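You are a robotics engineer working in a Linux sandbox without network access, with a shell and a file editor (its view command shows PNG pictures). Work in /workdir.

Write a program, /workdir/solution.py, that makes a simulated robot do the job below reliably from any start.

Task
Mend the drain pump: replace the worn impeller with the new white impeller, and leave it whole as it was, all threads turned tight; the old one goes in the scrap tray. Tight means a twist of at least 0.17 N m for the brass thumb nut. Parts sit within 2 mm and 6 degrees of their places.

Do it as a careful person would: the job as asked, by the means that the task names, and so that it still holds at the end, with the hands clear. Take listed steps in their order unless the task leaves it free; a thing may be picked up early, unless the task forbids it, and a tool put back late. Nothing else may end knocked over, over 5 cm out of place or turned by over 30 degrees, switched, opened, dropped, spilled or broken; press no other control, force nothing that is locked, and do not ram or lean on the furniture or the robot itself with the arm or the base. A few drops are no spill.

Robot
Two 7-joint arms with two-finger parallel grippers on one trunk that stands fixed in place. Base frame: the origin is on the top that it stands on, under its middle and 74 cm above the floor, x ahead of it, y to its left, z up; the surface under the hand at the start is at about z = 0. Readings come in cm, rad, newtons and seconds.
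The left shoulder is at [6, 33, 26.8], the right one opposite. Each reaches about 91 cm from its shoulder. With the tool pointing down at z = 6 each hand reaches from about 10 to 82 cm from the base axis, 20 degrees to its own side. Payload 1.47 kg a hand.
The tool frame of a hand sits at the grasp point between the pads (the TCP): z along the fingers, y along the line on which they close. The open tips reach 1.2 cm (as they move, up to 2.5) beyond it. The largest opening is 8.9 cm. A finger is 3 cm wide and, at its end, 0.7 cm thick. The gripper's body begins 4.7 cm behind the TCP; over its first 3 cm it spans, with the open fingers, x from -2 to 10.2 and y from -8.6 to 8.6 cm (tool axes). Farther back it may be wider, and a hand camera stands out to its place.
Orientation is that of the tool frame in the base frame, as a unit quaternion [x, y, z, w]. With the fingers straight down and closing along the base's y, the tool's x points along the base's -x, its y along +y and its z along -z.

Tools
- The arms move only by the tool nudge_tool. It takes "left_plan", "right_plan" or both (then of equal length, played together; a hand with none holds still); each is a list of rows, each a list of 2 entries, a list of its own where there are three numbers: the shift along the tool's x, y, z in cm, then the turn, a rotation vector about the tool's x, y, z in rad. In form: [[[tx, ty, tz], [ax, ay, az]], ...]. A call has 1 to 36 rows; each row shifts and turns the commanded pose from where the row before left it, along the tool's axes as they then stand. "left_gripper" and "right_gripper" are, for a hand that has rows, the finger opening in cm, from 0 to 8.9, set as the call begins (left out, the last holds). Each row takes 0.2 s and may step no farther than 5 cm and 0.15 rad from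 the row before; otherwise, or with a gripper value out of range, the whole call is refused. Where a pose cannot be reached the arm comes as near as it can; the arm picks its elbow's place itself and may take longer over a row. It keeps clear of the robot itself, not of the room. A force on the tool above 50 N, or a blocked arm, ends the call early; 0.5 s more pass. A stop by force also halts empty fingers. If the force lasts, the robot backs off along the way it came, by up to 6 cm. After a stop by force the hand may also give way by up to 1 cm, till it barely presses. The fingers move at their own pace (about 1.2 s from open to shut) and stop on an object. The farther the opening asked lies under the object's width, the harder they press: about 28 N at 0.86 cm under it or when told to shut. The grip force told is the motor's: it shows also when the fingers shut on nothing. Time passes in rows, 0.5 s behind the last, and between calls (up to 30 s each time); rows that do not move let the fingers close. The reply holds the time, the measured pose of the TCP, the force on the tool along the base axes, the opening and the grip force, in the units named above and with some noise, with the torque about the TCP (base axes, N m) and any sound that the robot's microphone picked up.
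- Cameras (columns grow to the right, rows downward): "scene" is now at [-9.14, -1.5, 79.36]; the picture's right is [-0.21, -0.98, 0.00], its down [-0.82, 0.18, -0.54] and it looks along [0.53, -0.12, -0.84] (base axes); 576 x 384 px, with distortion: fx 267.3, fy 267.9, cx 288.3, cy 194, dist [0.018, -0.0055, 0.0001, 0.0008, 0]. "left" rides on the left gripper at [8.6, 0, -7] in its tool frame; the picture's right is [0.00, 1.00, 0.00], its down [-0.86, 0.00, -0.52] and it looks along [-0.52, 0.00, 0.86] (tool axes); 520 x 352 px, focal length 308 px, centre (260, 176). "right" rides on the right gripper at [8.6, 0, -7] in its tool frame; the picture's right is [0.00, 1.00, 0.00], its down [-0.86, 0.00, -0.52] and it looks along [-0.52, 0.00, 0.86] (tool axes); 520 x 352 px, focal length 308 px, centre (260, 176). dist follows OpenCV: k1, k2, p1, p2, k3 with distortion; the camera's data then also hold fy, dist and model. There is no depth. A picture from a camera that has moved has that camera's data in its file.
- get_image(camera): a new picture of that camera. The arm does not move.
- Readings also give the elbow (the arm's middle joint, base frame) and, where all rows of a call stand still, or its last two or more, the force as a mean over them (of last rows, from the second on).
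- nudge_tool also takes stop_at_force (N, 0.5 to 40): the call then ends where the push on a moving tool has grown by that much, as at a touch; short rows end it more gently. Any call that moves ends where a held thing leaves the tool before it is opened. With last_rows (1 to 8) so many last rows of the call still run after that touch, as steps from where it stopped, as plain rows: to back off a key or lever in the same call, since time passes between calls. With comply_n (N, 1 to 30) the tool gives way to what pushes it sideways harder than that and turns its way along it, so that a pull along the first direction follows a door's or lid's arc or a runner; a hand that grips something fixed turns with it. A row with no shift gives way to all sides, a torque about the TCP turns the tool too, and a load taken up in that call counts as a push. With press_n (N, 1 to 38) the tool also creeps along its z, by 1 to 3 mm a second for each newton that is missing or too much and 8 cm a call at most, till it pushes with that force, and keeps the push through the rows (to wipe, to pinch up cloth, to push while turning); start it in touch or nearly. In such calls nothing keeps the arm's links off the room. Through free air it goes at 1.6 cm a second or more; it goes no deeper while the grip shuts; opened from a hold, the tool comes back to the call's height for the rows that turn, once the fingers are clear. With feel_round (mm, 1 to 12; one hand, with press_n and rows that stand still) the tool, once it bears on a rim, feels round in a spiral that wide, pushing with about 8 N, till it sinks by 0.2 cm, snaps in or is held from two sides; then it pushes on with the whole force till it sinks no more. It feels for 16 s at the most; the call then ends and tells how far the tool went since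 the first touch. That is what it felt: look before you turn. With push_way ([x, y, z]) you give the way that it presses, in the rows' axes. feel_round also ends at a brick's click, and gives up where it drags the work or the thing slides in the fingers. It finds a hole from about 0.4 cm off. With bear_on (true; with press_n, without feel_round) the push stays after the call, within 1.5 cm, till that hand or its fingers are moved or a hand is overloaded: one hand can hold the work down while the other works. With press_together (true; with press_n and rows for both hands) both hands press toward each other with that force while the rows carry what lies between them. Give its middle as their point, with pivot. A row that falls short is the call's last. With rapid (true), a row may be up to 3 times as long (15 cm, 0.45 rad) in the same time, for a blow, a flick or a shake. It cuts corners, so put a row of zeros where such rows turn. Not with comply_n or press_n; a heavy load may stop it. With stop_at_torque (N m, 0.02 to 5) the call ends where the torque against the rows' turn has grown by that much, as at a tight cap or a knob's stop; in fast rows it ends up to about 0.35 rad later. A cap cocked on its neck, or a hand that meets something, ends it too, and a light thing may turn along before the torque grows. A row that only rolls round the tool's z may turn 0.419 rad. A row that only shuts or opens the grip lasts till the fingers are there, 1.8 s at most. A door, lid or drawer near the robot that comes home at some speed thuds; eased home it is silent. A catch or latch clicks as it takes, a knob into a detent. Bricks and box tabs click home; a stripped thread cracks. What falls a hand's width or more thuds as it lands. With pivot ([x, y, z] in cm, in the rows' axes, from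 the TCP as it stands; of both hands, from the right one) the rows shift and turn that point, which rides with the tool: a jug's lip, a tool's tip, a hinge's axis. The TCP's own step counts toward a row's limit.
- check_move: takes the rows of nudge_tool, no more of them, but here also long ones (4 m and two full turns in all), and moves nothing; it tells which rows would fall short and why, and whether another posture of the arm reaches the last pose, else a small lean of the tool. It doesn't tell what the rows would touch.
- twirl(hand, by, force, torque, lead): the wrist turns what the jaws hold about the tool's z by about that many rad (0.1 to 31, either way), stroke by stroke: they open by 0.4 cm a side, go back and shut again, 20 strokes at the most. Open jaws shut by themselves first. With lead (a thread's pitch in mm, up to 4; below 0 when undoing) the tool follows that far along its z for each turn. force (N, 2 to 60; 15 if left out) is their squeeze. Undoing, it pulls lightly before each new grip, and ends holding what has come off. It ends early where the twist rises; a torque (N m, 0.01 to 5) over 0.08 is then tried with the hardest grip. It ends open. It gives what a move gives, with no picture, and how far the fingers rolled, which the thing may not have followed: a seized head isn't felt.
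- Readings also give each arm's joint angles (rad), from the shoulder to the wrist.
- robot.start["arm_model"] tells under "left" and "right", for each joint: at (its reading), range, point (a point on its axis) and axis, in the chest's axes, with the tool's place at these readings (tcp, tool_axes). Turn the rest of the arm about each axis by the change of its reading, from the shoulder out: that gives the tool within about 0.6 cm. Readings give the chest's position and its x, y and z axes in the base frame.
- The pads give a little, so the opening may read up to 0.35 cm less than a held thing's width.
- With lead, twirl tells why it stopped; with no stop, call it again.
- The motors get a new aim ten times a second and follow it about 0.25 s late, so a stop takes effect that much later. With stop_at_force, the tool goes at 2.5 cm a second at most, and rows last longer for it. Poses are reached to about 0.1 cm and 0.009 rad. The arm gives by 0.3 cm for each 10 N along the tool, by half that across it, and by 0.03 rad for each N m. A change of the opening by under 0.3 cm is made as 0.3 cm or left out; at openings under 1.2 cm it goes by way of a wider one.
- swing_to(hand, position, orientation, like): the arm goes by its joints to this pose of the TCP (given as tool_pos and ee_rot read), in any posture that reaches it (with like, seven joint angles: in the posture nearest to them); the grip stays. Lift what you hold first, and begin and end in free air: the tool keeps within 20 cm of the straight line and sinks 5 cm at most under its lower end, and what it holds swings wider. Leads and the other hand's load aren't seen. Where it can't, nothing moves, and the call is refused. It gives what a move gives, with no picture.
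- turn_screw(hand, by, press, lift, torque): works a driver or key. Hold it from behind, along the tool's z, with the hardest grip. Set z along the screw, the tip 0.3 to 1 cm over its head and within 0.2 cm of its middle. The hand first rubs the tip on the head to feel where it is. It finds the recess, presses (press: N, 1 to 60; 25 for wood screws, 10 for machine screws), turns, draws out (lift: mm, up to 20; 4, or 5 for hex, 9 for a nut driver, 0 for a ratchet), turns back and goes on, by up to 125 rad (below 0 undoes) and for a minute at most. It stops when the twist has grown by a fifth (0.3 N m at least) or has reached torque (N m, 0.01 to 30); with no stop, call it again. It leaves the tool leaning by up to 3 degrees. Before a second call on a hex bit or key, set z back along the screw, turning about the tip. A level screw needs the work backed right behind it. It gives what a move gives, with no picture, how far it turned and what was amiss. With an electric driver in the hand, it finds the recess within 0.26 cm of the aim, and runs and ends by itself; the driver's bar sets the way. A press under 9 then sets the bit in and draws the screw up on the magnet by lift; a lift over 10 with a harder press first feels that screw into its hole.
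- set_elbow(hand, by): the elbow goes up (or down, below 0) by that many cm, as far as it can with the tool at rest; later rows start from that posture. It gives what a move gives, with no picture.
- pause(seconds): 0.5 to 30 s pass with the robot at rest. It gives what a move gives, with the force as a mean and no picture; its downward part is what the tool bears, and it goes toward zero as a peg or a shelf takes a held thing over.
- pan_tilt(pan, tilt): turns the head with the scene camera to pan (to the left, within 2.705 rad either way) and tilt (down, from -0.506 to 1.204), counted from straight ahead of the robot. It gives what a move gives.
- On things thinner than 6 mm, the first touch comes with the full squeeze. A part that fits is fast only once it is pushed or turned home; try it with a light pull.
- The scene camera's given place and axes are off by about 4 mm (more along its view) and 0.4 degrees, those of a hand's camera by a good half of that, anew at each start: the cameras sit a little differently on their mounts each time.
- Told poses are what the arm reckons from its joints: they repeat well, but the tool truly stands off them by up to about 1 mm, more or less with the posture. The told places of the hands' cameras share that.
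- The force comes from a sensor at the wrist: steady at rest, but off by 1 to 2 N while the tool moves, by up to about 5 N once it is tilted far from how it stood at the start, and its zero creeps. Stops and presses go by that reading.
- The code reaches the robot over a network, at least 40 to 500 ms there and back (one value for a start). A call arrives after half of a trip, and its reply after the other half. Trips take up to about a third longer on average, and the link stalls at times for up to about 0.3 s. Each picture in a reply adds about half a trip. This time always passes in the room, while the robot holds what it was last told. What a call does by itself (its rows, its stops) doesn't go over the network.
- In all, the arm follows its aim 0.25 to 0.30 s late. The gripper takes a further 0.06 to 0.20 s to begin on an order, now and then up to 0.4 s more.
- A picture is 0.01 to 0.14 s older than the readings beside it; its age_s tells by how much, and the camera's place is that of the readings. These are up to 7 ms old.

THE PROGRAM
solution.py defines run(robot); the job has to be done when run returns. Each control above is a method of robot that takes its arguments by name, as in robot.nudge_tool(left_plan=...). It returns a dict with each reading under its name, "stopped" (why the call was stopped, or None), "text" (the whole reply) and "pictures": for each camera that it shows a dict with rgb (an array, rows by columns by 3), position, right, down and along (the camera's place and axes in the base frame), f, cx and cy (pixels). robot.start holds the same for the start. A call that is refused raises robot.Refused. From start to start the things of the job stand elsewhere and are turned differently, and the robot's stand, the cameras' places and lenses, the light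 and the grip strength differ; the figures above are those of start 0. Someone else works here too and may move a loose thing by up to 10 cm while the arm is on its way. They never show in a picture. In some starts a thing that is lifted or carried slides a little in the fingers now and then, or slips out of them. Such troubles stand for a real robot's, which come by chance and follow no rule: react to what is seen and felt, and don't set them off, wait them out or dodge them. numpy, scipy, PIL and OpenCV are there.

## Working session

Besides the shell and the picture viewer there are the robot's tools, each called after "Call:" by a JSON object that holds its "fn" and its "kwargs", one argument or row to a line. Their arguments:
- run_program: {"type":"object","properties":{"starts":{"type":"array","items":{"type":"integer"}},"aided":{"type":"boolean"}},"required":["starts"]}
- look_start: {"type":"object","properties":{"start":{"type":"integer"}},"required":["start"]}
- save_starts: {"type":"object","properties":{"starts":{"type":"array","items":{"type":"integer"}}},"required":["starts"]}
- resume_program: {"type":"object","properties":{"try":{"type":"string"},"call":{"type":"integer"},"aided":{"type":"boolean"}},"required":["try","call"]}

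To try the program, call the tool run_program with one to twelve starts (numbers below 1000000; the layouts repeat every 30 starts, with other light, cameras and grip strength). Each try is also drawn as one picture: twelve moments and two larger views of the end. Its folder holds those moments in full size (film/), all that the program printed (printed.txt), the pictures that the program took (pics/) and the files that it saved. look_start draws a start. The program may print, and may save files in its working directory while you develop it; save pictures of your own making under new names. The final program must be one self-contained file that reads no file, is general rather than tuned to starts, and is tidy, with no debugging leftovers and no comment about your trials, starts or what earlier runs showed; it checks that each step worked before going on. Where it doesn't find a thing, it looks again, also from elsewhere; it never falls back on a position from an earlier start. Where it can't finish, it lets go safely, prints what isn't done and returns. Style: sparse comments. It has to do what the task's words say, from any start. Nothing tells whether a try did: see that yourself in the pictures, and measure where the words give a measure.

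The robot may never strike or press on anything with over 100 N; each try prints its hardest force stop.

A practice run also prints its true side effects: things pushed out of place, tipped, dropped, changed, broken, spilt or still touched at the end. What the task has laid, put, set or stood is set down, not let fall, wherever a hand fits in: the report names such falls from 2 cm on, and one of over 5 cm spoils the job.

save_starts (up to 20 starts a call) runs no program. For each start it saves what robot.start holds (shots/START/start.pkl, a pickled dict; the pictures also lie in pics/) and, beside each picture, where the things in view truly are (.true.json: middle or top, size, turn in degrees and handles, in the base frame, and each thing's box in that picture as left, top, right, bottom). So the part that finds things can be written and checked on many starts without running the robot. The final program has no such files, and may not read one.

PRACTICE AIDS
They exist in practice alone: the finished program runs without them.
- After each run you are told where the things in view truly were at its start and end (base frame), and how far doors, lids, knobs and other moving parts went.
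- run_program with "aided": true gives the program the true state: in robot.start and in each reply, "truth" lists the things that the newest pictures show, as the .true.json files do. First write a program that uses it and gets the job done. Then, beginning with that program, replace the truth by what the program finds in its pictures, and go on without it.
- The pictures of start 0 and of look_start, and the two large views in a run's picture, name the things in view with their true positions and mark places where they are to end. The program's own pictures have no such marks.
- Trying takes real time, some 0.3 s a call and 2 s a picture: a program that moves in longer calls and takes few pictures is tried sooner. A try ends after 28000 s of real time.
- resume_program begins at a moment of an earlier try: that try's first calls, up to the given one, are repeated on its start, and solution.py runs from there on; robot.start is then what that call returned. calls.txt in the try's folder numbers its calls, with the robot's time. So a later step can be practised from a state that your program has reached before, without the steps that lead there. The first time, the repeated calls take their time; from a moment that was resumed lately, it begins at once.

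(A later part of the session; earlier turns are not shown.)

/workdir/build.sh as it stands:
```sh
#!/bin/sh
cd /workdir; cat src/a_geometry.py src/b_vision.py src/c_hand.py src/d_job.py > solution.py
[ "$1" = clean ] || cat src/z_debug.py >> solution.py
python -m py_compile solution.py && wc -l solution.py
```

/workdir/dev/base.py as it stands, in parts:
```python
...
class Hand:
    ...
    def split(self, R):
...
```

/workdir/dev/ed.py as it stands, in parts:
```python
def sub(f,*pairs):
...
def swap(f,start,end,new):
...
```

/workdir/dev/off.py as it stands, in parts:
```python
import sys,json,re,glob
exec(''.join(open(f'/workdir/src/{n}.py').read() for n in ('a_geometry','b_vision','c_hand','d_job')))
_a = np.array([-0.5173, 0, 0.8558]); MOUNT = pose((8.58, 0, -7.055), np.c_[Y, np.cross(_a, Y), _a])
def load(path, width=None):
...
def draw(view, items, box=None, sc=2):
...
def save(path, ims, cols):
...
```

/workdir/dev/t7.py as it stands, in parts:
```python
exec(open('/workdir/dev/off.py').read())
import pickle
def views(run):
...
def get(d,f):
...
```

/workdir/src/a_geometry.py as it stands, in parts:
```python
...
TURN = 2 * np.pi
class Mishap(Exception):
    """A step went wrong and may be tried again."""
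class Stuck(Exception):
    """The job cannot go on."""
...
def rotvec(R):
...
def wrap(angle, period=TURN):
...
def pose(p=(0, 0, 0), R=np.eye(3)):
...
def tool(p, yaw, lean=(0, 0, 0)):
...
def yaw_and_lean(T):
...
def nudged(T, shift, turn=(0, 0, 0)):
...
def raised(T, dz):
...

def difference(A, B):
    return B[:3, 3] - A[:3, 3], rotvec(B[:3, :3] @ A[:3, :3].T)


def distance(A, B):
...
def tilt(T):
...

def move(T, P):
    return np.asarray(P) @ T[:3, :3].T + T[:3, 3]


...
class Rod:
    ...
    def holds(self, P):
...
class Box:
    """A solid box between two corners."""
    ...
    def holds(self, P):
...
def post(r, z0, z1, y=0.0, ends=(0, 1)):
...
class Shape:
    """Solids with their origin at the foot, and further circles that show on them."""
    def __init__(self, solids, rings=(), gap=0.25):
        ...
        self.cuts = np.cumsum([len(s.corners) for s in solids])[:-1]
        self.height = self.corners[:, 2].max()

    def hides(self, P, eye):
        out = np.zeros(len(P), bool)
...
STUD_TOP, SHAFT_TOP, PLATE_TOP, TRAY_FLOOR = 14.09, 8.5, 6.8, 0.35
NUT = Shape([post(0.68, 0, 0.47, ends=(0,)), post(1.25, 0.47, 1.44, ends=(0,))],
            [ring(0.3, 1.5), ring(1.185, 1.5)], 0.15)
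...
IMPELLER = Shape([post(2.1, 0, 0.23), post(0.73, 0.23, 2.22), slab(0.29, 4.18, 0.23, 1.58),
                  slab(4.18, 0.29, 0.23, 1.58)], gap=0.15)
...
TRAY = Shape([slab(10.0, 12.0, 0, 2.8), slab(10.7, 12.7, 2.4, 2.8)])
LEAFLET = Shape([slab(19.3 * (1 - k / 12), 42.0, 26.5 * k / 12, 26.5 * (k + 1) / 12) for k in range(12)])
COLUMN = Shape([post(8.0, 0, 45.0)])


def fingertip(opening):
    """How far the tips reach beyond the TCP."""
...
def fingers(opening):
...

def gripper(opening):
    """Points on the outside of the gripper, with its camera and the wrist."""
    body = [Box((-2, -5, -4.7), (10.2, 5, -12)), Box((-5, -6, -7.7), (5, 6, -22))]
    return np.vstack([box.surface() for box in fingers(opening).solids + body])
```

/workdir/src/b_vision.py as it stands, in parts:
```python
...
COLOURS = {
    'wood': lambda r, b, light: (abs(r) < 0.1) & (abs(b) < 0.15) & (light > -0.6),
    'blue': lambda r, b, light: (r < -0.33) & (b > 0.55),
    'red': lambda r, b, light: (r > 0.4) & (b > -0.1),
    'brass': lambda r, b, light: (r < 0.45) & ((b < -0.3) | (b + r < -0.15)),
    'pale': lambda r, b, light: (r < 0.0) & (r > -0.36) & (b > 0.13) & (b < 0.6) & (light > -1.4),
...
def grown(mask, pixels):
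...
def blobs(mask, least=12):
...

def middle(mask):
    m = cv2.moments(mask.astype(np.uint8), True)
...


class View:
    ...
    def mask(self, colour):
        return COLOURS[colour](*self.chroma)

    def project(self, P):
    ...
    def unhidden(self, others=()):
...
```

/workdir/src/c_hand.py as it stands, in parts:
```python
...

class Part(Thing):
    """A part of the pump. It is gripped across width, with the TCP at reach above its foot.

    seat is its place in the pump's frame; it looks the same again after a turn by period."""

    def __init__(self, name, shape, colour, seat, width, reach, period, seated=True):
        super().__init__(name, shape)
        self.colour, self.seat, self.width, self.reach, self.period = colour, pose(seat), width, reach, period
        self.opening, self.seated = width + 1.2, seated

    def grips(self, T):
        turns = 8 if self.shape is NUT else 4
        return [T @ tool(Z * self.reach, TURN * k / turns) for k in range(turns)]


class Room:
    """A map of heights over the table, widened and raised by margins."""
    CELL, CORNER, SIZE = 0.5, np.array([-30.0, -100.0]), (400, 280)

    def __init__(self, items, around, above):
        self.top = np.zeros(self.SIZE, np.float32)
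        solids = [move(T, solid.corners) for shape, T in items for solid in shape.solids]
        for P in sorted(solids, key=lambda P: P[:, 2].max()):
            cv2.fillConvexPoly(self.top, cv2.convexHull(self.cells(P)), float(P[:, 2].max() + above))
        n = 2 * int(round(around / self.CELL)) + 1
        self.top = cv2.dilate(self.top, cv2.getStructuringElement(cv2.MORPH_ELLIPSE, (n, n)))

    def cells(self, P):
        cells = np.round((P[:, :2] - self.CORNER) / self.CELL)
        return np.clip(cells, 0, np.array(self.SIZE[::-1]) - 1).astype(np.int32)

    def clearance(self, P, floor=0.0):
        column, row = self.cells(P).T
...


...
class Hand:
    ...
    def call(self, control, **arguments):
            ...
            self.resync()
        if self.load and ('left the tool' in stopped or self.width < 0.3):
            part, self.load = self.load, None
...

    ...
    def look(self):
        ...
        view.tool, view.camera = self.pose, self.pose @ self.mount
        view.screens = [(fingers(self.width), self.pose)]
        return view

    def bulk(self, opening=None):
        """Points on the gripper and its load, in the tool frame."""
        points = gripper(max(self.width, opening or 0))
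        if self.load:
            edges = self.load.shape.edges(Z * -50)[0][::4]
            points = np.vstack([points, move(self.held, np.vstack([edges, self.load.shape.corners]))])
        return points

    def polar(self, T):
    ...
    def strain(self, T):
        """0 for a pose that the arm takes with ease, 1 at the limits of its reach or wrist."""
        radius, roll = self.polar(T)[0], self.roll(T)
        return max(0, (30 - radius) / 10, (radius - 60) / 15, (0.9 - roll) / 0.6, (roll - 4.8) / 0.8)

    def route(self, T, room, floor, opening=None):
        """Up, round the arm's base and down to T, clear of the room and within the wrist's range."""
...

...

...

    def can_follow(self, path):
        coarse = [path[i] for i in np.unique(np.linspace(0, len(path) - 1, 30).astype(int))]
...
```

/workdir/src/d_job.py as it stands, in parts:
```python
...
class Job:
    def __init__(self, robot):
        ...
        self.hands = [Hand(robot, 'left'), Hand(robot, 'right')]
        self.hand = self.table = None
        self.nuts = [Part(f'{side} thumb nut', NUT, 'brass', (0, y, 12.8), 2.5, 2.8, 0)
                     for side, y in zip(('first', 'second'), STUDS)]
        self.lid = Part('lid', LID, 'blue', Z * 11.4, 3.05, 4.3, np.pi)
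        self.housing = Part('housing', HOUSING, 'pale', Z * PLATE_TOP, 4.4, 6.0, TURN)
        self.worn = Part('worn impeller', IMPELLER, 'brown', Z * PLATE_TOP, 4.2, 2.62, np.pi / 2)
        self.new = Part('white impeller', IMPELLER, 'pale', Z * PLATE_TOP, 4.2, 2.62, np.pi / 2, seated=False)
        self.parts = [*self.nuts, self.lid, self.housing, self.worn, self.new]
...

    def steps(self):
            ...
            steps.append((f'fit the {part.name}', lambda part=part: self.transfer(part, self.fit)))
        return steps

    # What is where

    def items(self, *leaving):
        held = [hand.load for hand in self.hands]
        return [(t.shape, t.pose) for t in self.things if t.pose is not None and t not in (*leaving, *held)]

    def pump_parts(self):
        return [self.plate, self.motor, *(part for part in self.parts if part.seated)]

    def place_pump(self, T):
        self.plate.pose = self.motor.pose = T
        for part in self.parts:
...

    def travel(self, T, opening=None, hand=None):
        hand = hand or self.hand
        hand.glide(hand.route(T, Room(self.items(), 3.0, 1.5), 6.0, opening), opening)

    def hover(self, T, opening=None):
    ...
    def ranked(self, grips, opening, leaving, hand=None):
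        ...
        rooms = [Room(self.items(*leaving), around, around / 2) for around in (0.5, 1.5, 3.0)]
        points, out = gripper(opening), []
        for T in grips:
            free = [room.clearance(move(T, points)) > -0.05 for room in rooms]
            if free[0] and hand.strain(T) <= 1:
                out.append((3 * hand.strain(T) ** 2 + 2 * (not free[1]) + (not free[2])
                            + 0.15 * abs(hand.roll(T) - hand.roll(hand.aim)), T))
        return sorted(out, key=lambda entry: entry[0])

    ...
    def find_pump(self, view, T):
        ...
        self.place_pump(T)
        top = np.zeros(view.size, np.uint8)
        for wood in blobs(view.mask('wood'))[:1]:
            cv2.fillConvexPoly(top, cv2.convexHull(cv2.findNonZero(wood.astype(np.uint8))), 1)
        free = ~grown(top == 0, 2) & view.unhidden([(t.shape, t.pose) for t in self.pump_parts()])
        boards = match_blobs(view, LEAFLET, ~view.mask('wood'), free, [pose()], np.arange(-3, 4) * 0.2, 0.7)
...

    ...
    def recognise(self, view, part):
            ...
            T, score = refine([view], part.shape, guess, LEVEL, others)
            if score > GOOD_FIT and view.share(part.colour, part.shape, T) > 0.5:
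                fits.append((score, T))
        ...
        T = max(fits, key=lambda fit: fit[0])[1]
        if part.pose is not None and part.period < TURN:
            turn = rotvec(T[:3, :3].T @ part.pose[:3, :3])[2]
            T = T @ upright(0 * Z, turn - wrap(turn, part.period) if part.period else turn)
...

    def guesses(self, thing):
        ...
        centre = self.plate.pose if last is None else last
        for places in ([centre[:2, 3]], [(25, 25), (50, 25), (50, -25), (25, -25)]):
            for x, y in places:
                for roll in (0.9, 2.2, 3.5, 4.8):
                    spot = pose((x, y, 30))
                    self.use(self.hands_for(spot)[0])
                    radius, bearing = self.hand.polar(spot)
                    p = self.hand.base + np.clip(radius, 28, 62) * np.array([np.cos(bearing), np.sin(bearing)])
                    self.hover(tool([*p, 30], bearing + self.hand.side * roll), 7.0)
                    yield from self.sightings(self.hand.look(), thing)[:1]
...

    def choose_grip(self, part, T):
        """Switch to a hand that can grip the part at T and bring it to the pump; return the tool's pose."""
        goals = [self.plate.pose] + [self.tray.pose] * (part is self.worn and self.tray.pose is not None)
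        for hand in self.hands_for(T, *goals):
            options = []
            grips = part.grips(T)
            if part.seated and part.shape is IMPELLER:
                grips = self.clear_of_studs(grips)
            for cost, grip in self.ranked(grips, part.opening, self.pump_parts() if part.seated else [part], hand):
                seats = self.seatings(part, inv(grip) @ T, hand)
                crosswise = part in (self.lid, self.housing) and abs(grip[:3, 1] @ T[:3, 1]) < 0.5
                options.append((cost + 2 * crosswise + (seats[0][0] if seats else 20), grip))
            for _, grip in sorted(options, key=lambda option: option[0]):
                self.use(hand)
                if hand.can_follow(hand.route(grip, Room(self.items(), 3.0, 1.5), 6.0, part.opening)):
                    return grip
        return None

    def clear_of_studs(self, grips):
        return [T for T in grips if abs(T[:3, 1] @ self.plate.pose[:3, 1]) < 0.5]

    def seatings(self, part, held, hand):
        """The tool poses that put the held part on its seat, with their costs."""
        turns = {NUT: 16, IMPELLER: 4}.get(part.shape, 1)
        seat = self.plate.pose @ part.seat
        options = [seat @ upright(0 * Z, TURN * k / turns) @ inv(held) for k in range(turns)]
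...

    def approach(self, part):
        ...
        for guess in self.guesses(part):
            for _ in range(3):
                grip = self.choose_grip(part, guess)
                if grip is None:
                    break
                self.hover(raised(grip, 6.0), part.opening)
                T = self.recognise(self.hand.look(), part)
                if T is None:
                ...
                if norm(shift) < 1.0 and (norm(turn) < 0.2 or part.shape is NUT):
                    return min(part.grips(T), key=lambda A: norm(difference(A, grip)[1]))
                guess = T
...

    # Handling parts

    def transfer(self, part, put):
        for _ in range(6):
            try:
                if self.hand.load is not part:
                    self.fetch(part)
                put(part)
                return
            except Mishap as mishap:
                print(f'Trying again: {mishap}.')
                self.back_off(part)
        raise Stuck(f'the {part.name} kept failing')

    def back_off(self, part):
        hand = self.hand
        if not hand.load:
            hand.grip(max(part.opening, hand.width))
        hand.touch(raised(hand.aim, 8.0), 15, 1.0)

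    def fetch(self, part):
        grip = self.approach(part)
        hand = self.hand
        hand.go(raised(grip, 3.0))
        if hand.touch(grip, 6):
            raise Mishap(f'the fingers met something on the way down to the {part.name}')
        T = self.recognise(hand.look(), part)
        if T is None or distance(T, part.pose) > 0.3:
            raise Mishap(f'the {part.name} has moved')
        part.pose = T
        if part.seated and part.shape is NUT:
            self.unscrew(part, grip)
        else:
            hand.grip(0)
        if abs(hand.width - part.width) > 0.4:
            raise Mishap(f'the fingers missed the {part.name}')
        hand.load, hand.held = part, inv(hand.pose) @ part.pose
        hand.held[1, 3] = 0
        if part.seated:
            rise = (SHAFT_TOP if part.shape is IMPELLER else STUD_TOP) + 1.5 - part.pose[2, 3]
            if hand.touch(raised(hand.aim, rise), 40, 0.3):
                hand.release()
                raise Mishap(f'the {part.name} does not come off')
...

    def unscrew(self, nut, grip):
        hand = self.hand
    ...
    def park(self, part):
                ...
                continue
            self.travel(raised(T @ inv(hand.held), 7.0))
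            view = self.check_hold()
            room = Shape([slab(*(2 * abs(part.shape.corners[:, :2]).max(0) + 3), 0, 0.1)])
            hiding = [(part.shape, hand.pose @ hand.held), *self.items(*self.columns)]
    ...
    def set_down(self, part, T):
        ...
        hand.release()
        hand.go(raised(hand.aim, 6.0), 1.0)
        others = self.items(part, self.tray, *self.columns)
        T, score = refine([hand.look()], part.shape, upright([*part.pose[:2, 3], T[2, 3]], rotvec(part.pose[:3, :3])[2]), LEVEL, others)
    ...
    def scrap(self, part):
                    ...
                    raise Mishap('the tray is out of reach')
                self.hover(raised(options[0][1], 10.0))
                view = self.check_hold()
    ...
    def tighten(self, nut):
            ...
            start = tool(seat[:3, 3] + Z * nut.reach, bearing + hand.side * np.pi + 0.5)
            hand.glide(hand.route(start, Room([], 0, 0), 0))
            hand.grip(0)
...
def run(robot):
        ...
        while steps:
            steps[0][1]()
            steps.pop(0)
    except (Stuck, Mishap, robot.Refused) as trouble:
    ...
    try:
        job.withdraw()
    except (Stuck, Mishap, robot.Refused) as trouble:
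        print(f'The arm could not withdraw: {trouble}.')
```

View /workdir/v/a.png

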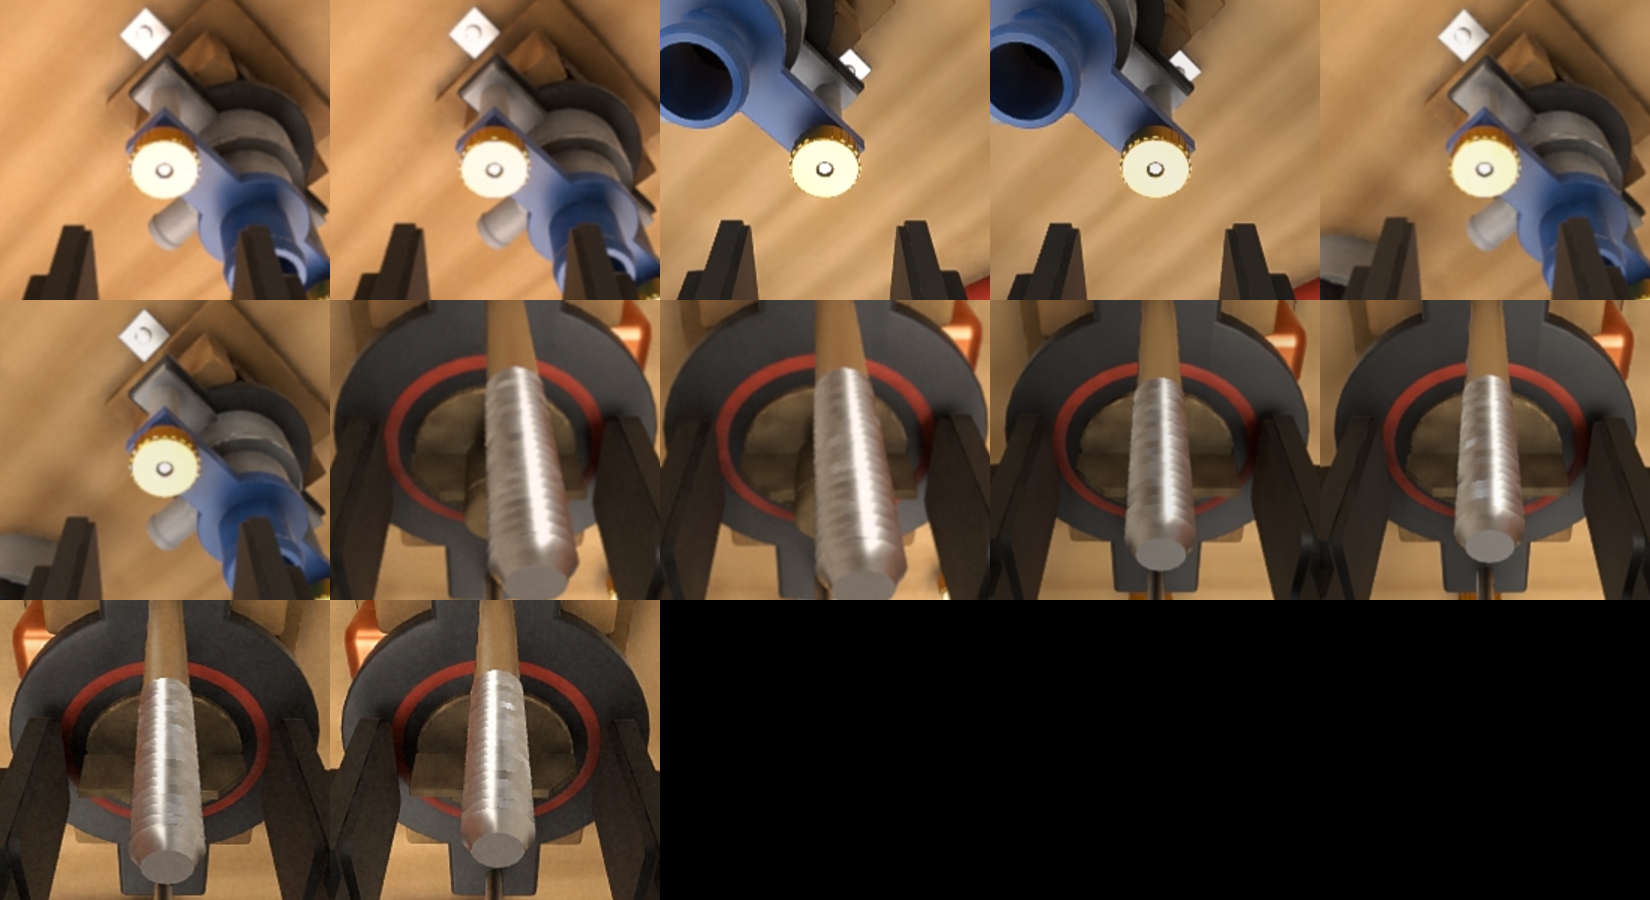

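```bash
cd /workdir && cat src/a_geometry.py src/b_vision.py src/c_hand.py src/d_job.py > solution.py && cat >> solution.py <<'EOF'

def run(robot):
    import pickle
    job = Job(robot)
    for h in job.hands: job.stand_aside(h)
    h = job.hands[1]; out=[]
    robot.pan_tilt(pan=0.0, tilt=1.0)
    a = np.array([np.cos(1.0), 0, -np.sin(1.0)])
    p = np.array([-9.1,0,79.4]) + a*42 + Y*12
    for R, w in ((np.c_[-a, np.cross(Y,-a), Y], 8.9), (np.c_[-a, np.cross(Y,-a), Y], 3.7), (np.c_[np.cross(a,Y), a, Y], 3.7), (np.c_[a, np.cross(Y,a), Y], 3.7), (np.c_[a, np.cross(Y,a), Y], 5.4)):
        try:
            h.call('swing_to', hand='right', position=p.tolist(), orientation=Rotation.from_matrix(R).as_quat().tolist())
        except robot.Refused as e: print(e); continue
        h.grip(w)
        pic = robot.get_image(camera='scene')['pictures']['scene']
        out.append((pic, h.pose, h.width))
    pickle.dump(out, open('g.pkl','wb'))
EOF
```

```text
(no output)
```

Call:
{"fn": "run_program", "kwargs": {
  "starts": [2],
  "aided": true
}}

```text
start 2: the program ran to its end; ended at 29 s after 18 calls; force stops 0; side effects: none; picture: runs/024_start2/film.png
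truly, at the start (base frame, cm): white impeller middle [22.6, 33.6, 1.2], turned 84.0 degrees; pump housing middle [30.3, -10.0, 9.4], turned -90.0 degrees; inlet lid middle [31.8, -10.0, 13.6], turned -90.0 degrees; brass thumb nut middle [31.8, -4.6, 13.5], turned -90.0 degrees; brass thumb nut middle [31.8, -15.4, 13.5], turned -90.0 degrees; scrap tray inside top [26.3, -41.7, 0.3], turned -70.0 degrees; leaflet middle [53.0, -0.5, 13.3], turned -86.0 degrees; scrap tray middle [26.3, -41.7, 1.4], turned -70.0 degrees
truly, at the end (base frame, cm): white impeller middle [22.6, 33.6, 1.2], turned 84.0 degrees; pump housing middle [30.3, -10.0, 9.4], turned -90.0 degrees; inlet lid middle [31.8, -10.0, 13.6], turned -90.0 degrees; brass thumb nut middle [31.8, -4.6, 13.5], turned -90.0 degrees; brass thumb nut middle [31.8, -15.4, 13.5], turned -90.0 degrees
```

```bash
cd /workdir && cat > dev/t8.py <<'EOF'
exec(open('/workdir/dev/off.py').read())
import pickle
ims=[]
for pic,T,w in pickle.load(open('runs/024_start2/g.pkl','rb')):
    v=View(pic); eye=move(inv(T),v.camera[:3,3]); ax=1 if abs(eye[0])>abs(eye[1]) else 0
    S=18; zz,uu=np.meshgrid(np.arange(4*S,-31*S,-1)/S,np.arange(-12*S,12*S)/S)
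    P=np.zeros((*zz.shape,3)); P[...,2]=zz; P[...,ax]=uu
    im=cv2.remap(np.ascontiguousarray(pic['rgb']),v.project(move(T,P)).astype(np.float32),None,cv2.INTER_CUBIC)
    for z in range(4,-31,-2):
        x=(4-z)*S; im[::4,min(x,im.shape[1]-1)]=(0,255,0); cv2.putText(im,str(z),(x,10),0,0.35,(0,255,0))
    for u in range(-12,12,2):
        y=(u+12)*S; im[y,::4]=(0,255,0); cv2.putText(im,str(u),(0,y),0,0.35,(0,255,0))
    cv2.putText(im,f'axis {"xy"[ax]} w {w} eye {eye.round(0)}',(30,425),0,0.5,(0,0,255))
    ims.append(im)
save('v/a.png',ims,2)
EOF
python3 dev/t8.py
```

```text
(no output)
```

View /workdir/v/a.png

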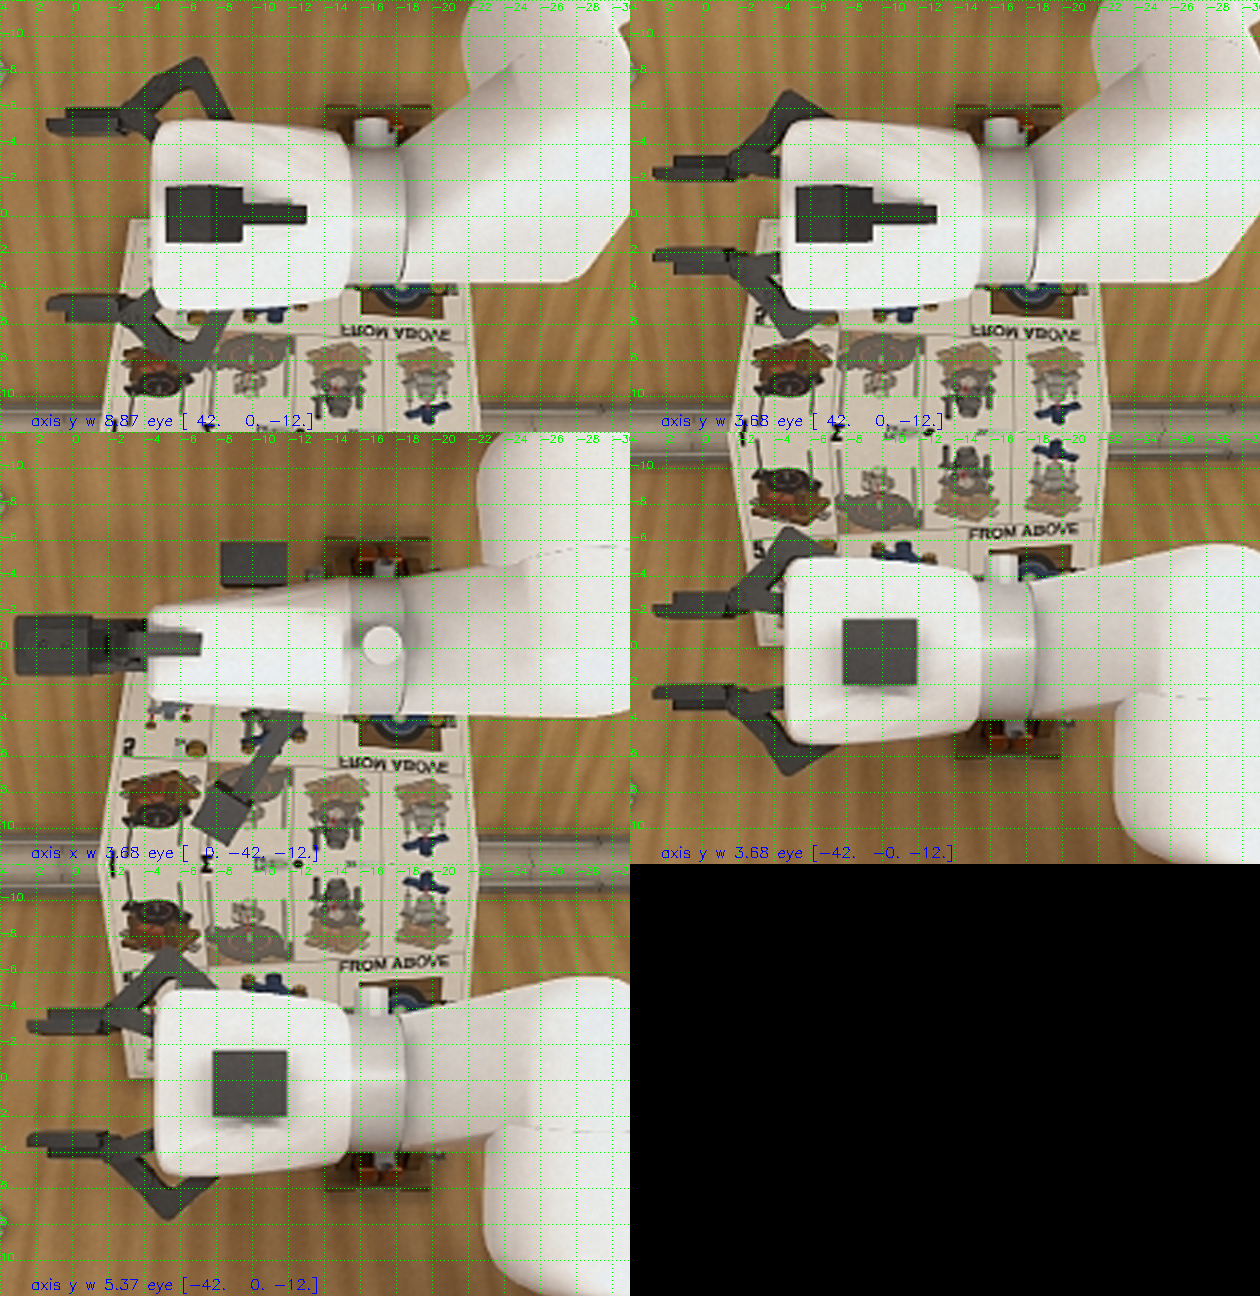

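```bash
cd /workdir && grep -n -A16 "== scrap" runs/022_start0/trace.txt | cut -c1-220 | head -24; cat > dev/t9.py <<'EOF'
exec(open('/workdir/dev/t7.py').read().split("if __name__")[0])
ims=[]
for s in (0,1,5,27):
    run=f'022_start{s}'; W=views(run)
    ns=[n for n in W if W[n][0]['load']=='worn impeller']
    for n in ns[1:2]:
        d,f=W[n]; v=get(d,f); ims+= [draw(v,[(TRAY,d['things']['scrap tray'])],sc=1), np.dstack([v.mask('red')*255,v.unhidden()*80,v.mask('wood')*255]).astype(np.uint8)]
save('v/a.png',ims,4)
EOF
python3 dev/t9.py
```

```text
211:== scrap worn impeller
212-#108 get_image {'camera': 'right'}
213-     refine 0.53 [36.87, -10.01, 10.08] yaw 0.3 tilt 0.0 moved [-0.0, -0.03, -0.0]
214-     refine 0.54 [36.87, -10.05, 10.02] yaw 0.2 tilt 0.1 moved [-0.01, -0.07, -0.06]
215-     refine 0.54 [36.87, -10.05, 10.02] yaw 0.2 tilt 0.2 moved [-0.01, -0.07, -0.06]
216-   held [-0.07, -0.0, 2.65] [0.003, -0.002, 1.57] [36.87, -10.01, 10.08] yaw 0.3 tilt 0.0 [([36.9, -10.0, 11.2], -90.0, 0, [10.1, 12.4])]
217-#109 nudge r n16  t610 p[33.73, -39.01, 13.01] y3.70 l[0.0, -0.0] F[0.1, 0.3, -0.3] w4.21 g26.6 j7 -1.07 
218-#110 get_image {'camera': 'right'}
219-     refine 0.49 [33.67, -39.02, 10.36] yaw -58.4 tilt 0.1 moved [0.01, 0.02, -0.0]
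220-     refine 0.60 [33.57, -39.08, 10.25] yaw -58.4 tilt 0.2 moved [-0.09, -0.04, -0.11]
221-     refine 0.60 [33.57, -39.08, 10.25] yaw -58.4 tilt 0.3 moved [-0.09, -0.04, 0.08]
222-   held [-0.16, -0.01, 2.76] [0.006, -0.003, 1.568] [33.57, -39.08, 10.25] yaw -58.4 tilt 0.2 [([33.7, -39.0, 11.5], -149.0, 0, [10.3, 12.7])]
223-   sightings scrap tray ['[32.43, -39.78, 0.0] yaw 90.0 tilt 0.0']
224-#111 nudge r n4  t612 p[32.6, -39.63, 13.08] y3.93 l[0.0, -0.0] F[0.3, 0.4, -0.4] w4.21 g27.4 j7 -1.311 
225-#112 get_image {'camera': 'right'}
226-     refine 0.59 [32.47, -39.73, 10.32] yaw -45.1 tilt 0.1 moved [0.0, 0.0, 0.0]
227-     refine 0.59 [32.47, -39.72, 10.34] yaw -45.0 tilt 0.1 moved [0.01, 0.01, 0.01]
--
242:== scrap worn impeller
243-#118 get_image {'camera': 'right'}
244-     refine 0.02 [32.17, -39.75, 18.32] yaw -0.2 tilt 0.2 moved [-0.0, -0.0, 0.0]
245-     refine 0.03 [32.17, -39.78, 18.3] yaw -0.3 tilt 1.9 moved [-0.0, -0.03, -0.02]
246-     refine 0.03 [32.17, -39.78, 18.3] yaw -0.3 tilt 1.9 moved [-0.0, -0.03, -0.02]
247-!! check_hold: the worn impeller cannot be made out in the fingers 
```

View /workdir/v/a.png

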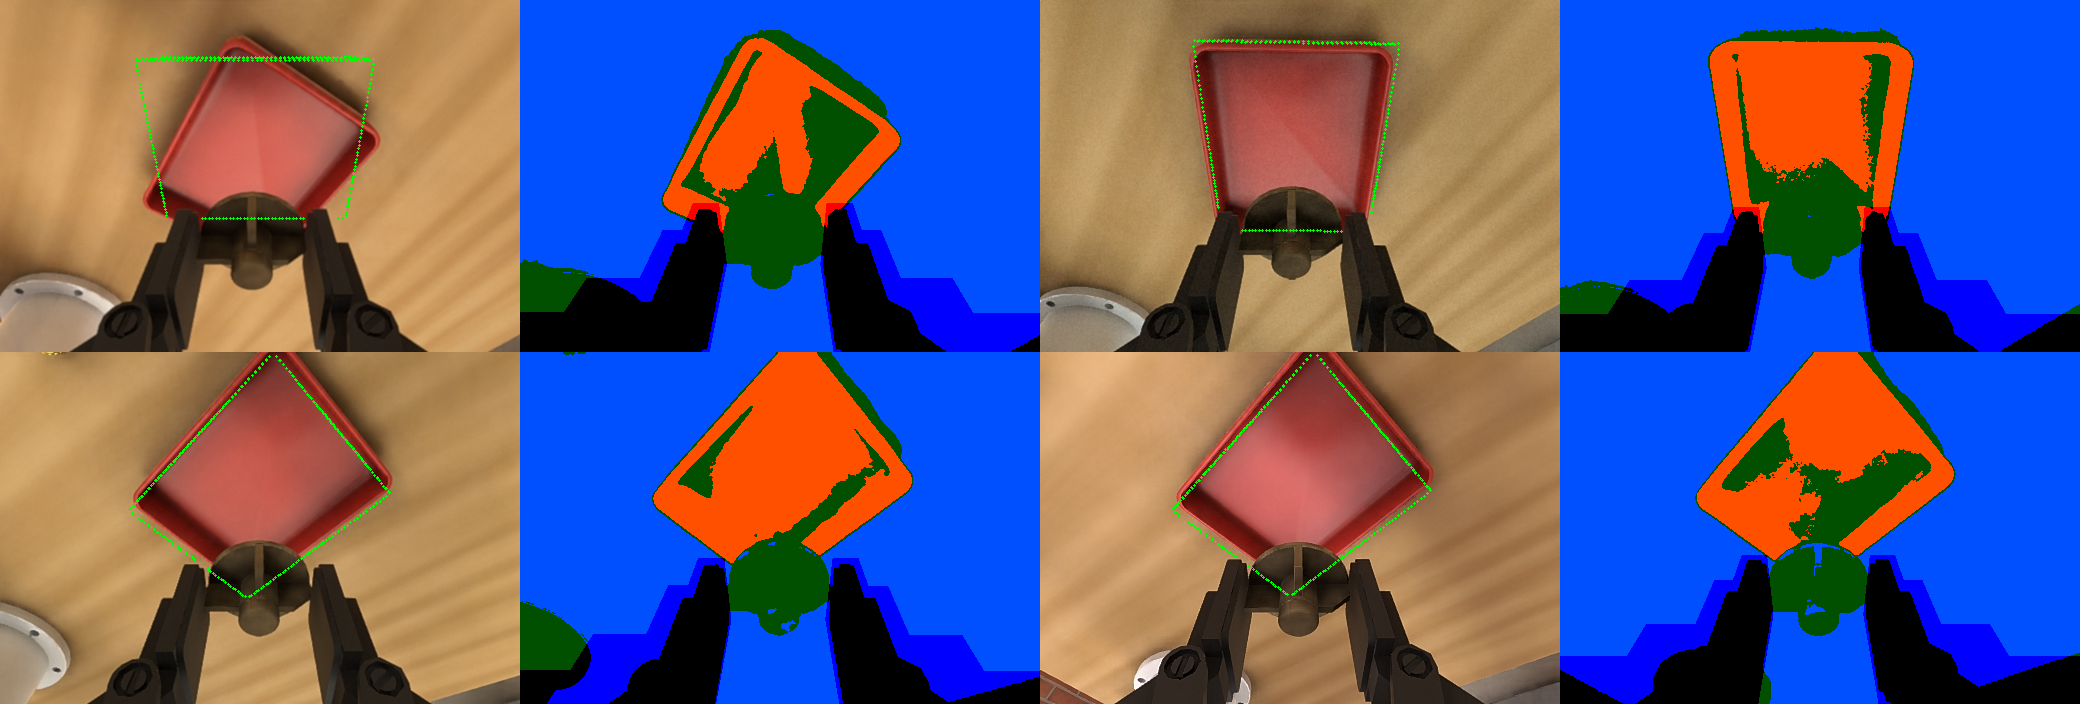

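```bash
cd /workdir && cat dev/ed.py && cat > dev/e1.py <<'EOF'
exec(open('/workdir/dev/ed.py').read())
A,B,C,D=(f'src/{n}.py' for n in ('a_geometry','b_vision','c_hand','d_job'))
sub(A,('''def difference(A, B):''','''def backed(T, by):
    return T @ pose(-Z * by)


def difference(A, B):'''),
('''def move(T, P):''','''def slant(T):
    """How far a tool leans from pointing straight down."""
    return np.pi - tilt(T)


def move(T, P):'''),
('''COLUMN = Shape([post(8.0, 0, 45.0)])
''','''COLUMN = Shape([post(7.0, 0, 45.0)])
OVERHANG = Box((22, -14, 56), (60, -200, 120))  # the wall shelf over the back of the bench, in the pump's frame
'''),
('''        self.height = self.corners[:, 2].max()
''','''        self.height = self.corners[:, 2].max()
        self.skeleton = np.vstack([self.corners] + [P for s in solids for P, _ in s.edges(X * 99, 0.5)])
'''))
s=open(A).read(); s=s[:s.index('def gripper(opening)')]+'''def gripper(opening):
    """The fingers, the gripper's body with its camera, and the wrist."""
    return fingers(opening).solids + [
        Box((-2.4, -5.1, -4.5), (2.9, 5.1, -8)), Box((-3.4, -4.8, -8), (3.4, 4.8, -15)),
        Box((-5.8, -1.8, -7.7), (-3, 1.8, -11.6)), Box((3, -1.5, -6), (10.7, 1.5, -12.5)),
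        Box((-4, -4, -15), (4, 4, -30))]


def surface(boxes):
    return np.vstack([box.surface() for box in boxes])
'''
open(A,'w').write(s)

sub(B,("'red': lambda r, b, light: (r > 0.4) & (b > -0.1),","'red': lambda r, b, light: (r > 0.3) & (b > -0.1),"),
('''def middle(mask):''','''def hulls(masks, size):
    out = np.zeros(size, np.uint8)
    for mask in masks:
        cv2.fillConvexPoly(out, cv2.convexHull(cv2.findNonZero(mask.astype(np.uint8))), 1)
    return out > 0


def middle(mask):'''),
('''        return COLOURS[colour](*self.chroma)
''','''        mask = COLOURS[colour](*self.chroma)
        if colour == 'brass':
            red, green, blue = self.tone.transpose(2, 0, 1)
            mask |= (np.minimum(red, green) > 225) & (green > 0.93 * red) & (green - blue > 15)
        return hulls(blobs(mask), self.size) if colour == 'red' else mask
'''))

swap(C,'class Part(Thing):','class Room:','''class Part(Thing):
    """A part of the pump, gripped across width round a band at that height, with the tips depth past it.

    seat is its place in the pump's frame; it looks the same again after a turn by period."""
    PAD_SPOTS = [(0, 2.0), (0, 1.2), (0, 0.65), (0.6, 0.55), (-0.6, 0.55), (1.05, 0.45), (-1.05, 0.45)]

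    def __init__(self, name, shape, colour, seat, width, band, depth, period, seated=True):
        super().__init__(name, shape)
        self.colour, self.seat, self.width, self.band, self.period = colour, pose(seat), width, band, period
        self.reach, self.opening, self.seated = band - depth + fingertip(width), width + 1.2, seated

    def grips(self, T):
        turns = 8 if self.shape is NUT else 4
        return [T @ tool(Z * self.reach, TURN * k / turns) for k in range(turns)]

    def leaning_grips(self, T):
        """Grips for tight places, each with the band as well inside the pads as the table allows."""
        turns, out = 4 if self.shape is IMPELLER else 12, []
        closed = gripper(self.width + 0.3)
        corners = np.vstack([box.corners for box in closed])
        for yaw in np.arange(turns) * TURN / turns:
            for lean in (-0.6, -0.3, 0.3, 0.6, 0.9):
                for x, depth in self.PAD_SPOTS:
                    grip = tool(Z * self.band, yaw, Y * lean) @ pose((x, 0, depth - fingertip(self.width)))
                    P = move(inv(grip), self.shape.skeleton)
                    if move(T @ grip, corners)[:, 2].min() > 0.2 and not any(box.holds(P).any() for box in closed):
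                        out.append(T @ grip)
                        break
        return out


''')
sub(C,('''    def __init__(self, items, around, above):
        self.top''','''    def __init__(self, items, around, above):
        self.top'''),
('''        points = gripper(max(self.width, opening or 0))
        if self.load:
            edges = self.load.shape.edges(Z * -50)[0][::4]
            points = np.vstack([points, move(self.held, np.vstack([edges, self.load.shape.corners]))])
        return points
''','''        points = surface(gripper(max(self.width, opening or 0)))
        return np.vstack([points, move(self.held, self.load.shape.skeleton)]) if self.load else points
'''),
('''        radius, roll = self.polar(T)[0], self.roll(T)
''','''        radius, roll = self.polar(backed(T, 24))[0], self.roll(T)
'''))
swap(C,'    def route(self','    def can_follow','''    def through(self, stops):
        """Poses from stop to stop, each given as radius and bearing from the arm's base, height, yaw and lean."""
        states = [stops[0]]
        for a, b in zip(stops, stops[1:]):
            d = b - a
            steps = max(norm([d[0], max(a[0], b[0]) * d[1], d[2]]) / 3.0, (abs(d[3]) + norm(d[4:])) / 0.13)
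            states += list(np.linspace(a, b, int(np.ceil(steps - 0.01)) + 1)[1:])
        return [tool([*self.base + s[0] * np.array([np.cos(s[1]), np.sin(s[1])]), s[2]], s[3], s[4:]) for s in states]

    def route(self, T, rooms=(), pump=None, opening=None):
        """Up, round the arm's base and down to T: within the wrist's range, out from under the shelf,
        and clear of the first of the rooms that needs no great detour."""
        yaw, lean = yaw_and_lean(self.aim)
        wound = self.side * (self.joints[6] + np.pi - self.joints[0] - self.joints[2])
        a = np.r_[self.polar(self.aim), self.aim[2, 3], wound + wrap(yaw - wound), lean]
        b = np.r_[self.polar(T), T[2, 3], self.polar(T)[1] + self.side * self.roll(T), yaw_and_lean(T)[1]]
        if not rooms or norm((T - self.aim)[:2, 3]) < 1.5 and norm(b[3:] - a[3:]) < 0.3:
            return self.through([a, b])[1:] or [T]
        bulk, options = self.bulk(opening), []
        wrist = bulk[bulk[:, 2] < -27]
        for radius in (99, 44, 36, 29):
            for rank, room in enumerate(rooms):
                stops = np.array([a, a, b, b])
                stops[1:3, 0] = np.minimum(stops[1:3, 0], radius)
                height = max(A[2, 3] - room.clearance(move(A, bulk), 6.0) for A in self.through(stops))
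                stops[:, 2] = np.maximum(stops[:, 2], height)
                path = self.through([a, *stops, b])[1:]
                overhung = sum(OVERHANG.holds(move(inv(pump) @ A, wrist)).any() for A in path)
                options.append((len(path) + 6 * rank + 30 * overhung, path))
        return min(options, key=lambda option: option[0])[1]

''')

sub(D,("(0, y, 12.8), 2.5, 2.8, 0)","(0, y, 12.8), 2.5, 0.95, 0.64, 0)"),
("Z * 11.4, 3.05, 4.3, np.pi)","Z * 11.4, 3.05, 3.95, 2.1, np.pi)"),
("Z * PLATE_TOP, 4.4, 6.0, TURN)","Z * PLATE_TOP, 4.4, 4.3, 0.65, TURN)"),
("'brown', Z * PLATE_TOP, 4.2, 2.62, np.pi / 2)","'brown', Z * PLATE_TOP, 4.2, 0.9, 0.65, np.pi / 2)"),
("'pale', Z * PLATE_TOP, 4.2, 2.62, np.pi / 2, seated=False)","'pale', Z * PLATE_TOP, 4.2, 0.9, 0.65, np.pi / 2, seated=False)"),
("        self.hand = self.table = None\n","        self.hand = self.table = None\n        self.failures, self.dice = 0, np.random.default_rng(0)\n"),
('''        return steps

''','''        return steps

    def attempt(self, step):
        for self.failures in range(10):
            try:
                if self.failures:
                    self.back_off()
                return step()
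            except Mishap as mishap:
                print(f'Trying again: {mishap}.')
        raise Stuck('the step kept failing')

'''),
('''    def travel(self, T, opening=None, hand=None):
        hand = hand or self.hand
        hand.glide(hand.route(T, Room(self.items(), 3.0, 1.5), 6.0, opening), opening)
''','''    def route(self, T, opening=None, hand=None):
        rooms = [Room(self.items(), around, around / 2 + 0.3) for around in (3.0, 1.5, 0.5)]
        pump = pose(X * 20) if self.plate.pose is None else self.plate.pose
        return (hand or self.hand).route(T, rooms, pump, opening)

    def travel(self, T, opening=None, hand=None):
        (hand or self.hand).glide(self.route(T, opening, hand), opening)
'''),
('''        points, out = gripper(opening), []
        for T in grips:
            free = [room.clearance(move(T, points)) > -0.05 for room in rooms]
            if free[0] and hand.strain(T) <= 1:
                out.append((3 * hand.strain(T) ** 2 + 2 * (not free[1]) + (not free[2])
                            + 0.15 * abs(hand.roll(T) - hand.roll(hand.aim)), T))
''','''        points, out = surface(gripper(opening)), []
        points = np.vstack([points, points - Z * 3, points - Z * 6])
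        for T in grips:
            free = [room.clearance(move(T, points)) > -0.05 for room in rooms]
            if free[0] and hand.strain(T) <= 1:
                out.append((3 * hand.strain(T) ** 2 + 2 * (not free[1]) + (not free[2]) + 3 * slant(T) ** 2
                            + 0.15 * abs(hand.roll(T) - hand.roll(hand.aim)) + self.failures * self.dice.random(), T))
'''),
('''        top = np.zeros(view.size, np.uint8)
        for wood in blobs(view.mask('wood'))[:1]:
            cv2.fillConvexPoly(top, cv2.convexHull(cv2.findNonZero(wood.astype(np.uint8))), 1)
        free = ~grown(top == 0, 2) &''','''        top = hulls(blobs(view.mask('wood'))[:1], view.size)
        free = ~grown(~top, 2) &'''),
("view.share(part.colour, part.shape, T) > 0.5:","view.share(part.colour, part.shape, T, others) > 0.35:"),
('''                    self.use(self.hands_for(spot)[0])
                    radius''','''                    if not self.hand.load:
                        self.use(self.hands_for(spot)[0])
                    radius'''),
("spot = pose((x, y, 30))","spot = pose((x, y, 0))"),
("[(25, 25), (50, 25), (50, -25), (25, -25)]","[(22, 25), (42, 25), (42, -25), (22, -25)]"),
("self.hover(tool([*p, 30], bearing + self.hand.side * roll), 7.0)","self.hover(tool([*p, 25], bearing + self.hand.side * roll), None if self.hand.load else 7.0)"),
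("        view.screens = [(fingers(self.width), self.pose)]\n","") if 0 else ("    # Handling parts","    # Handling parts"),
)
swap(D,'    def choose_grip(self','    def clear_of_studs','''    def choose_grip(self, part, T):
        """Switch to a hand that can grip the part at T and bring it to the pump; return the tool's pose."""
        goals = [self.plate.pose] + [self.tray.pose] * (part is self.worn and self.tray.pose is not None)
        for kind in [part.grips] if part.seated else [part.grips, part.leaning_grips]:
            grips = self.clear_of_studs(kind(T)) if part.seated and part.shape is IMPELLER else kind(T)
            for hand in self.hands_for(T, *goals):
                options = []
                for cost, grip in self.ranked(grips, part.opening, self.pump_parts() if part.seated else [part], hand):
                    seats = self.seatings(part, inv(grip) @ T, hand)
                    crosswise = part in (self.lid, self.housing) and abs(grip[:3, 1] @ T[:3, 1]) < 0.5
                    options.append((cost + 2 * crosswise + (seats[0][0] if seats else 20), grip))
                for _, grip in sorted(options, key=lambda option: option[0])[:8]:
                    self.use(hand)
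                    if hand.can_follow(self.route(backed(grip, 6.0), part.opening) + [grip]):
                        return grip
        return None

''')
sub(D,('''        turns = {NUT: 16, IMPELLER: 4}.get(part.shape, 1)
''','''        if slant(held) > 0.25:
            return []
        turns = {NUT: 16, IMPELLER: 4}.get(part.shape, 1)
'''),
("self.hover(raised(grip, 6.0), part.opening)\n                T = self.recognise","self.travel(backed(grip, 6.0), part.opening)\n                T = self.recognise"),
("return min(part.grips(T), key=lambda A: norm(difference(A, grip)[1]))","return nudged(grip, shift) if part.shape is NUT else T @ inv(guess) @ grip"),
('''        if part.pose is not None and part.period < TURN:
            turn = rotvec(T[:3, :3].T @ part.pose[:3, :3])[2]''','''        if part.period < TURN:
            turn = rotvec(T[:3, :3].T @ part.pose[:3, :3])[2]'''),
('''            for _ in range(3):
                grip = self.choose_grip(part, guess)''','''            for _ in range(3):
                part.pose = guess
                grip = self.choose_grip(part, guess)'''))
swap(D,'    def transfer(self','    def unscrew','''    def transfer(self, part, put):
        if self.hand.load is not part:
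            self.fetch(part)
        put(part)

    def back_off(self):
        hand = self.hand
        if hand:
            if not hand.load and hand.width < 5.6:
                hand.grip(hand.width + 1.2)
            if hand.aim[2, 3] < 22:
                hand.touch(raised(hand.aim, 6.0), 15, 1.0)

    def fetch(self, part):
        grip = self.approach(part)
        hand = self.hand
        hand.go(backed(grip, 3.0))
        if hand.touch(grip, 6):
            raise Mishap(f'the fingers met something on the way down to the {part.name}')
        T = self.recognise(hand.look(), part)
        if T is None or distance(T, part.pose) > 0.3:
            part.pose = part.pose if T is None else T
            raise Mishap(f'the {part.name} has moved')
        part.pose = T
        if part.seated and part.shape is NUT:
            self.unscrew(part, grip)
        else:
            hand.grip(0)
        if abs(hand.width - part.width) > 0.4:
            raise Mishap(f'the fingers missed the {part.name}')
        hand.load, hand.held = part, inv(hand.pose) @ part.pose
        hand.held[1, 3] -= move(hand.held, Z * part.band)[1]
        if part.seated:
            rise = (SHAFT_TOP if part.shape is IMPELLER else STUD_TOP) + 1.5 - part.pose[2, 3]
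            if hand.touch(raised(hand.aim, rise), 40, 0.3):
                hand.release()
                raise Mishap(f'the {part.name} does not come off')
            part.seated = False
        else:
            hand.go(raised(hand.aim, 4.0), 1.0)

''')
sub(D,("        hand.go(raised(hand.aim, 6.0), 1.0)\n        others","        hand.go(backed(hand.aim, 6.0), 1.0)\n        others"),
('''            self.travel(raised(T @ inv(hand.held), 7.0))
            view = self.check_hold()
''','''            route = self.route(raised(T @ inv(hand.held), 7.0))
            if not hand.can_follow(route + [T @ inv(hand.held)]):
                refused.append(T)
                continue
            hand.glide(route)
            view = self.check_hold()
'''),
("hand.glide(hand.route(start, Room([], 0, 0), 0))","hand.glide(hand.route(start))"),
("            steps[0][1]()\n","            job.attempt(steps[0][1])\n"),
("        job.withdraw()\n","        job.attempt(job.withdraw)\n"),
("self.hover(raised(options[0][1], 10.0))","self.travel(raised(options[0][1], 10.0))"),
)
sub(C,("('left the tool' in stopped or self.width < 0.3)","('left the tool' in stopped or self.width < 1.0)"))
EOF
python3 dev/e1.py && ./build.sh && cat dev/t5.py | head -30
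```

```text
def sub(f,*pairs):
    s=open(f).read()
    for a,b in pairs:
        assert s.count(a)==1,(f,s.count(a),a)
        s=s.replace(a,b)
    open(f,'w').write(s)
def swap(f,start,end,new):
    s=open(f).read(); a=s.index(start); b=s.index(end,a+1) if end else len(s)
    open(f,'w').write(s[:a]+new+s[b:])
1271 solution.py
import sys,glob,pickle,time
exec(open('src/a_geometry.py').read()+open('src/b_vision.py').read())
def tru(r,n): return [t for t in r['truth'] if n in t['name'] and 'centre' in t]
ims=[]
for s in (0,2,3,4,5,7,9,11,15,18,22,27):
    r=pickle.load(open(f'runs/019_start{s}/scene.pkl','rb')); v=View(r['pictures']['scene'])
    import json; tr=json.load(open(f'shots/{s}/pics/000_scene.true.json'))['things']+r['truth']; r={'truth':tr}
    t0=time.time()
    wood=blobs(v.mask('wood'))[0]; table=np.zeros(v.size,np.uint8); cv2.fillConvexPoly(table,cv2.convexHull(cv2.findNonZero(wood.astype(np.uint8))),1); table=~grown(table==0,2)
    def show(n,f,k=3):
        t=tru(r,n); print('  ',n,(t[0]['centre'][:2],t[0]['yaw']) if t else None,[(round(float(a),2),np.round(T[:2,3],1).tolist(),round(np.degrees(np.arctan2(T[1,0],T[0,0])))) for a,T in f[:k]])
    print(s)
    f=match_blobs(v,LID,v.mask('blue'),np.ones(v.size,bool),[pose(Z*11.4)],np.arange(8)*np.pi/8,0.4); show('lid',f,4)
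    P=nudged(f[0][1],-Z*11.4); pump=[(PLATE,P),(MOTOR,P),(HOUSING,raised(P,6.8)),(LID,raised(P,11.4))]
    free=table&~grown(v.silhouette(*pump),2)
    f=match_blobs(v,TRAY,v.mask('red'),free,[pose()],np.arange(8)*np.pi/8); show('tray',f,2); T=f[0][1]
    f=match_blobs(v,LEAFLET,grown(~v.mask('wood'),0),free,[pose()],np.arange(-2,3)*0.2); show('leaflet',f); L=f[0][1] if f else pose(X*100)
    free&=~grown(v.silhouette((LEAFLET,L)),2)
    f=match_blobs(v,IMPELLER,v.mask('pale'),free,[pose()],[0,0.8]); show('white',f,4)
    print('   %.1fs'%(time.time()-t0))
    im=v.tone.astype(np.uint8).copy(); im[~v.mask('wood')]//=2
    for it in (pump,[(TRAY,T)],[(LEAFLET,L)]):
        cv2.drawContours(im,cv2.findContours(v.silhouette(*it).astype(np.uint8),cv2.RETR_EXTERNAL,cv2.CHAIN_APPROX_NONE)[0],-1,(0,255,0),1)
    ims.append(im[50:330,80:500])
cv2.imwrite('v/a.png',np.vstack([np.hstack(ims[i:i+4]) for i in (0,4,8)])[...,::-1])
```

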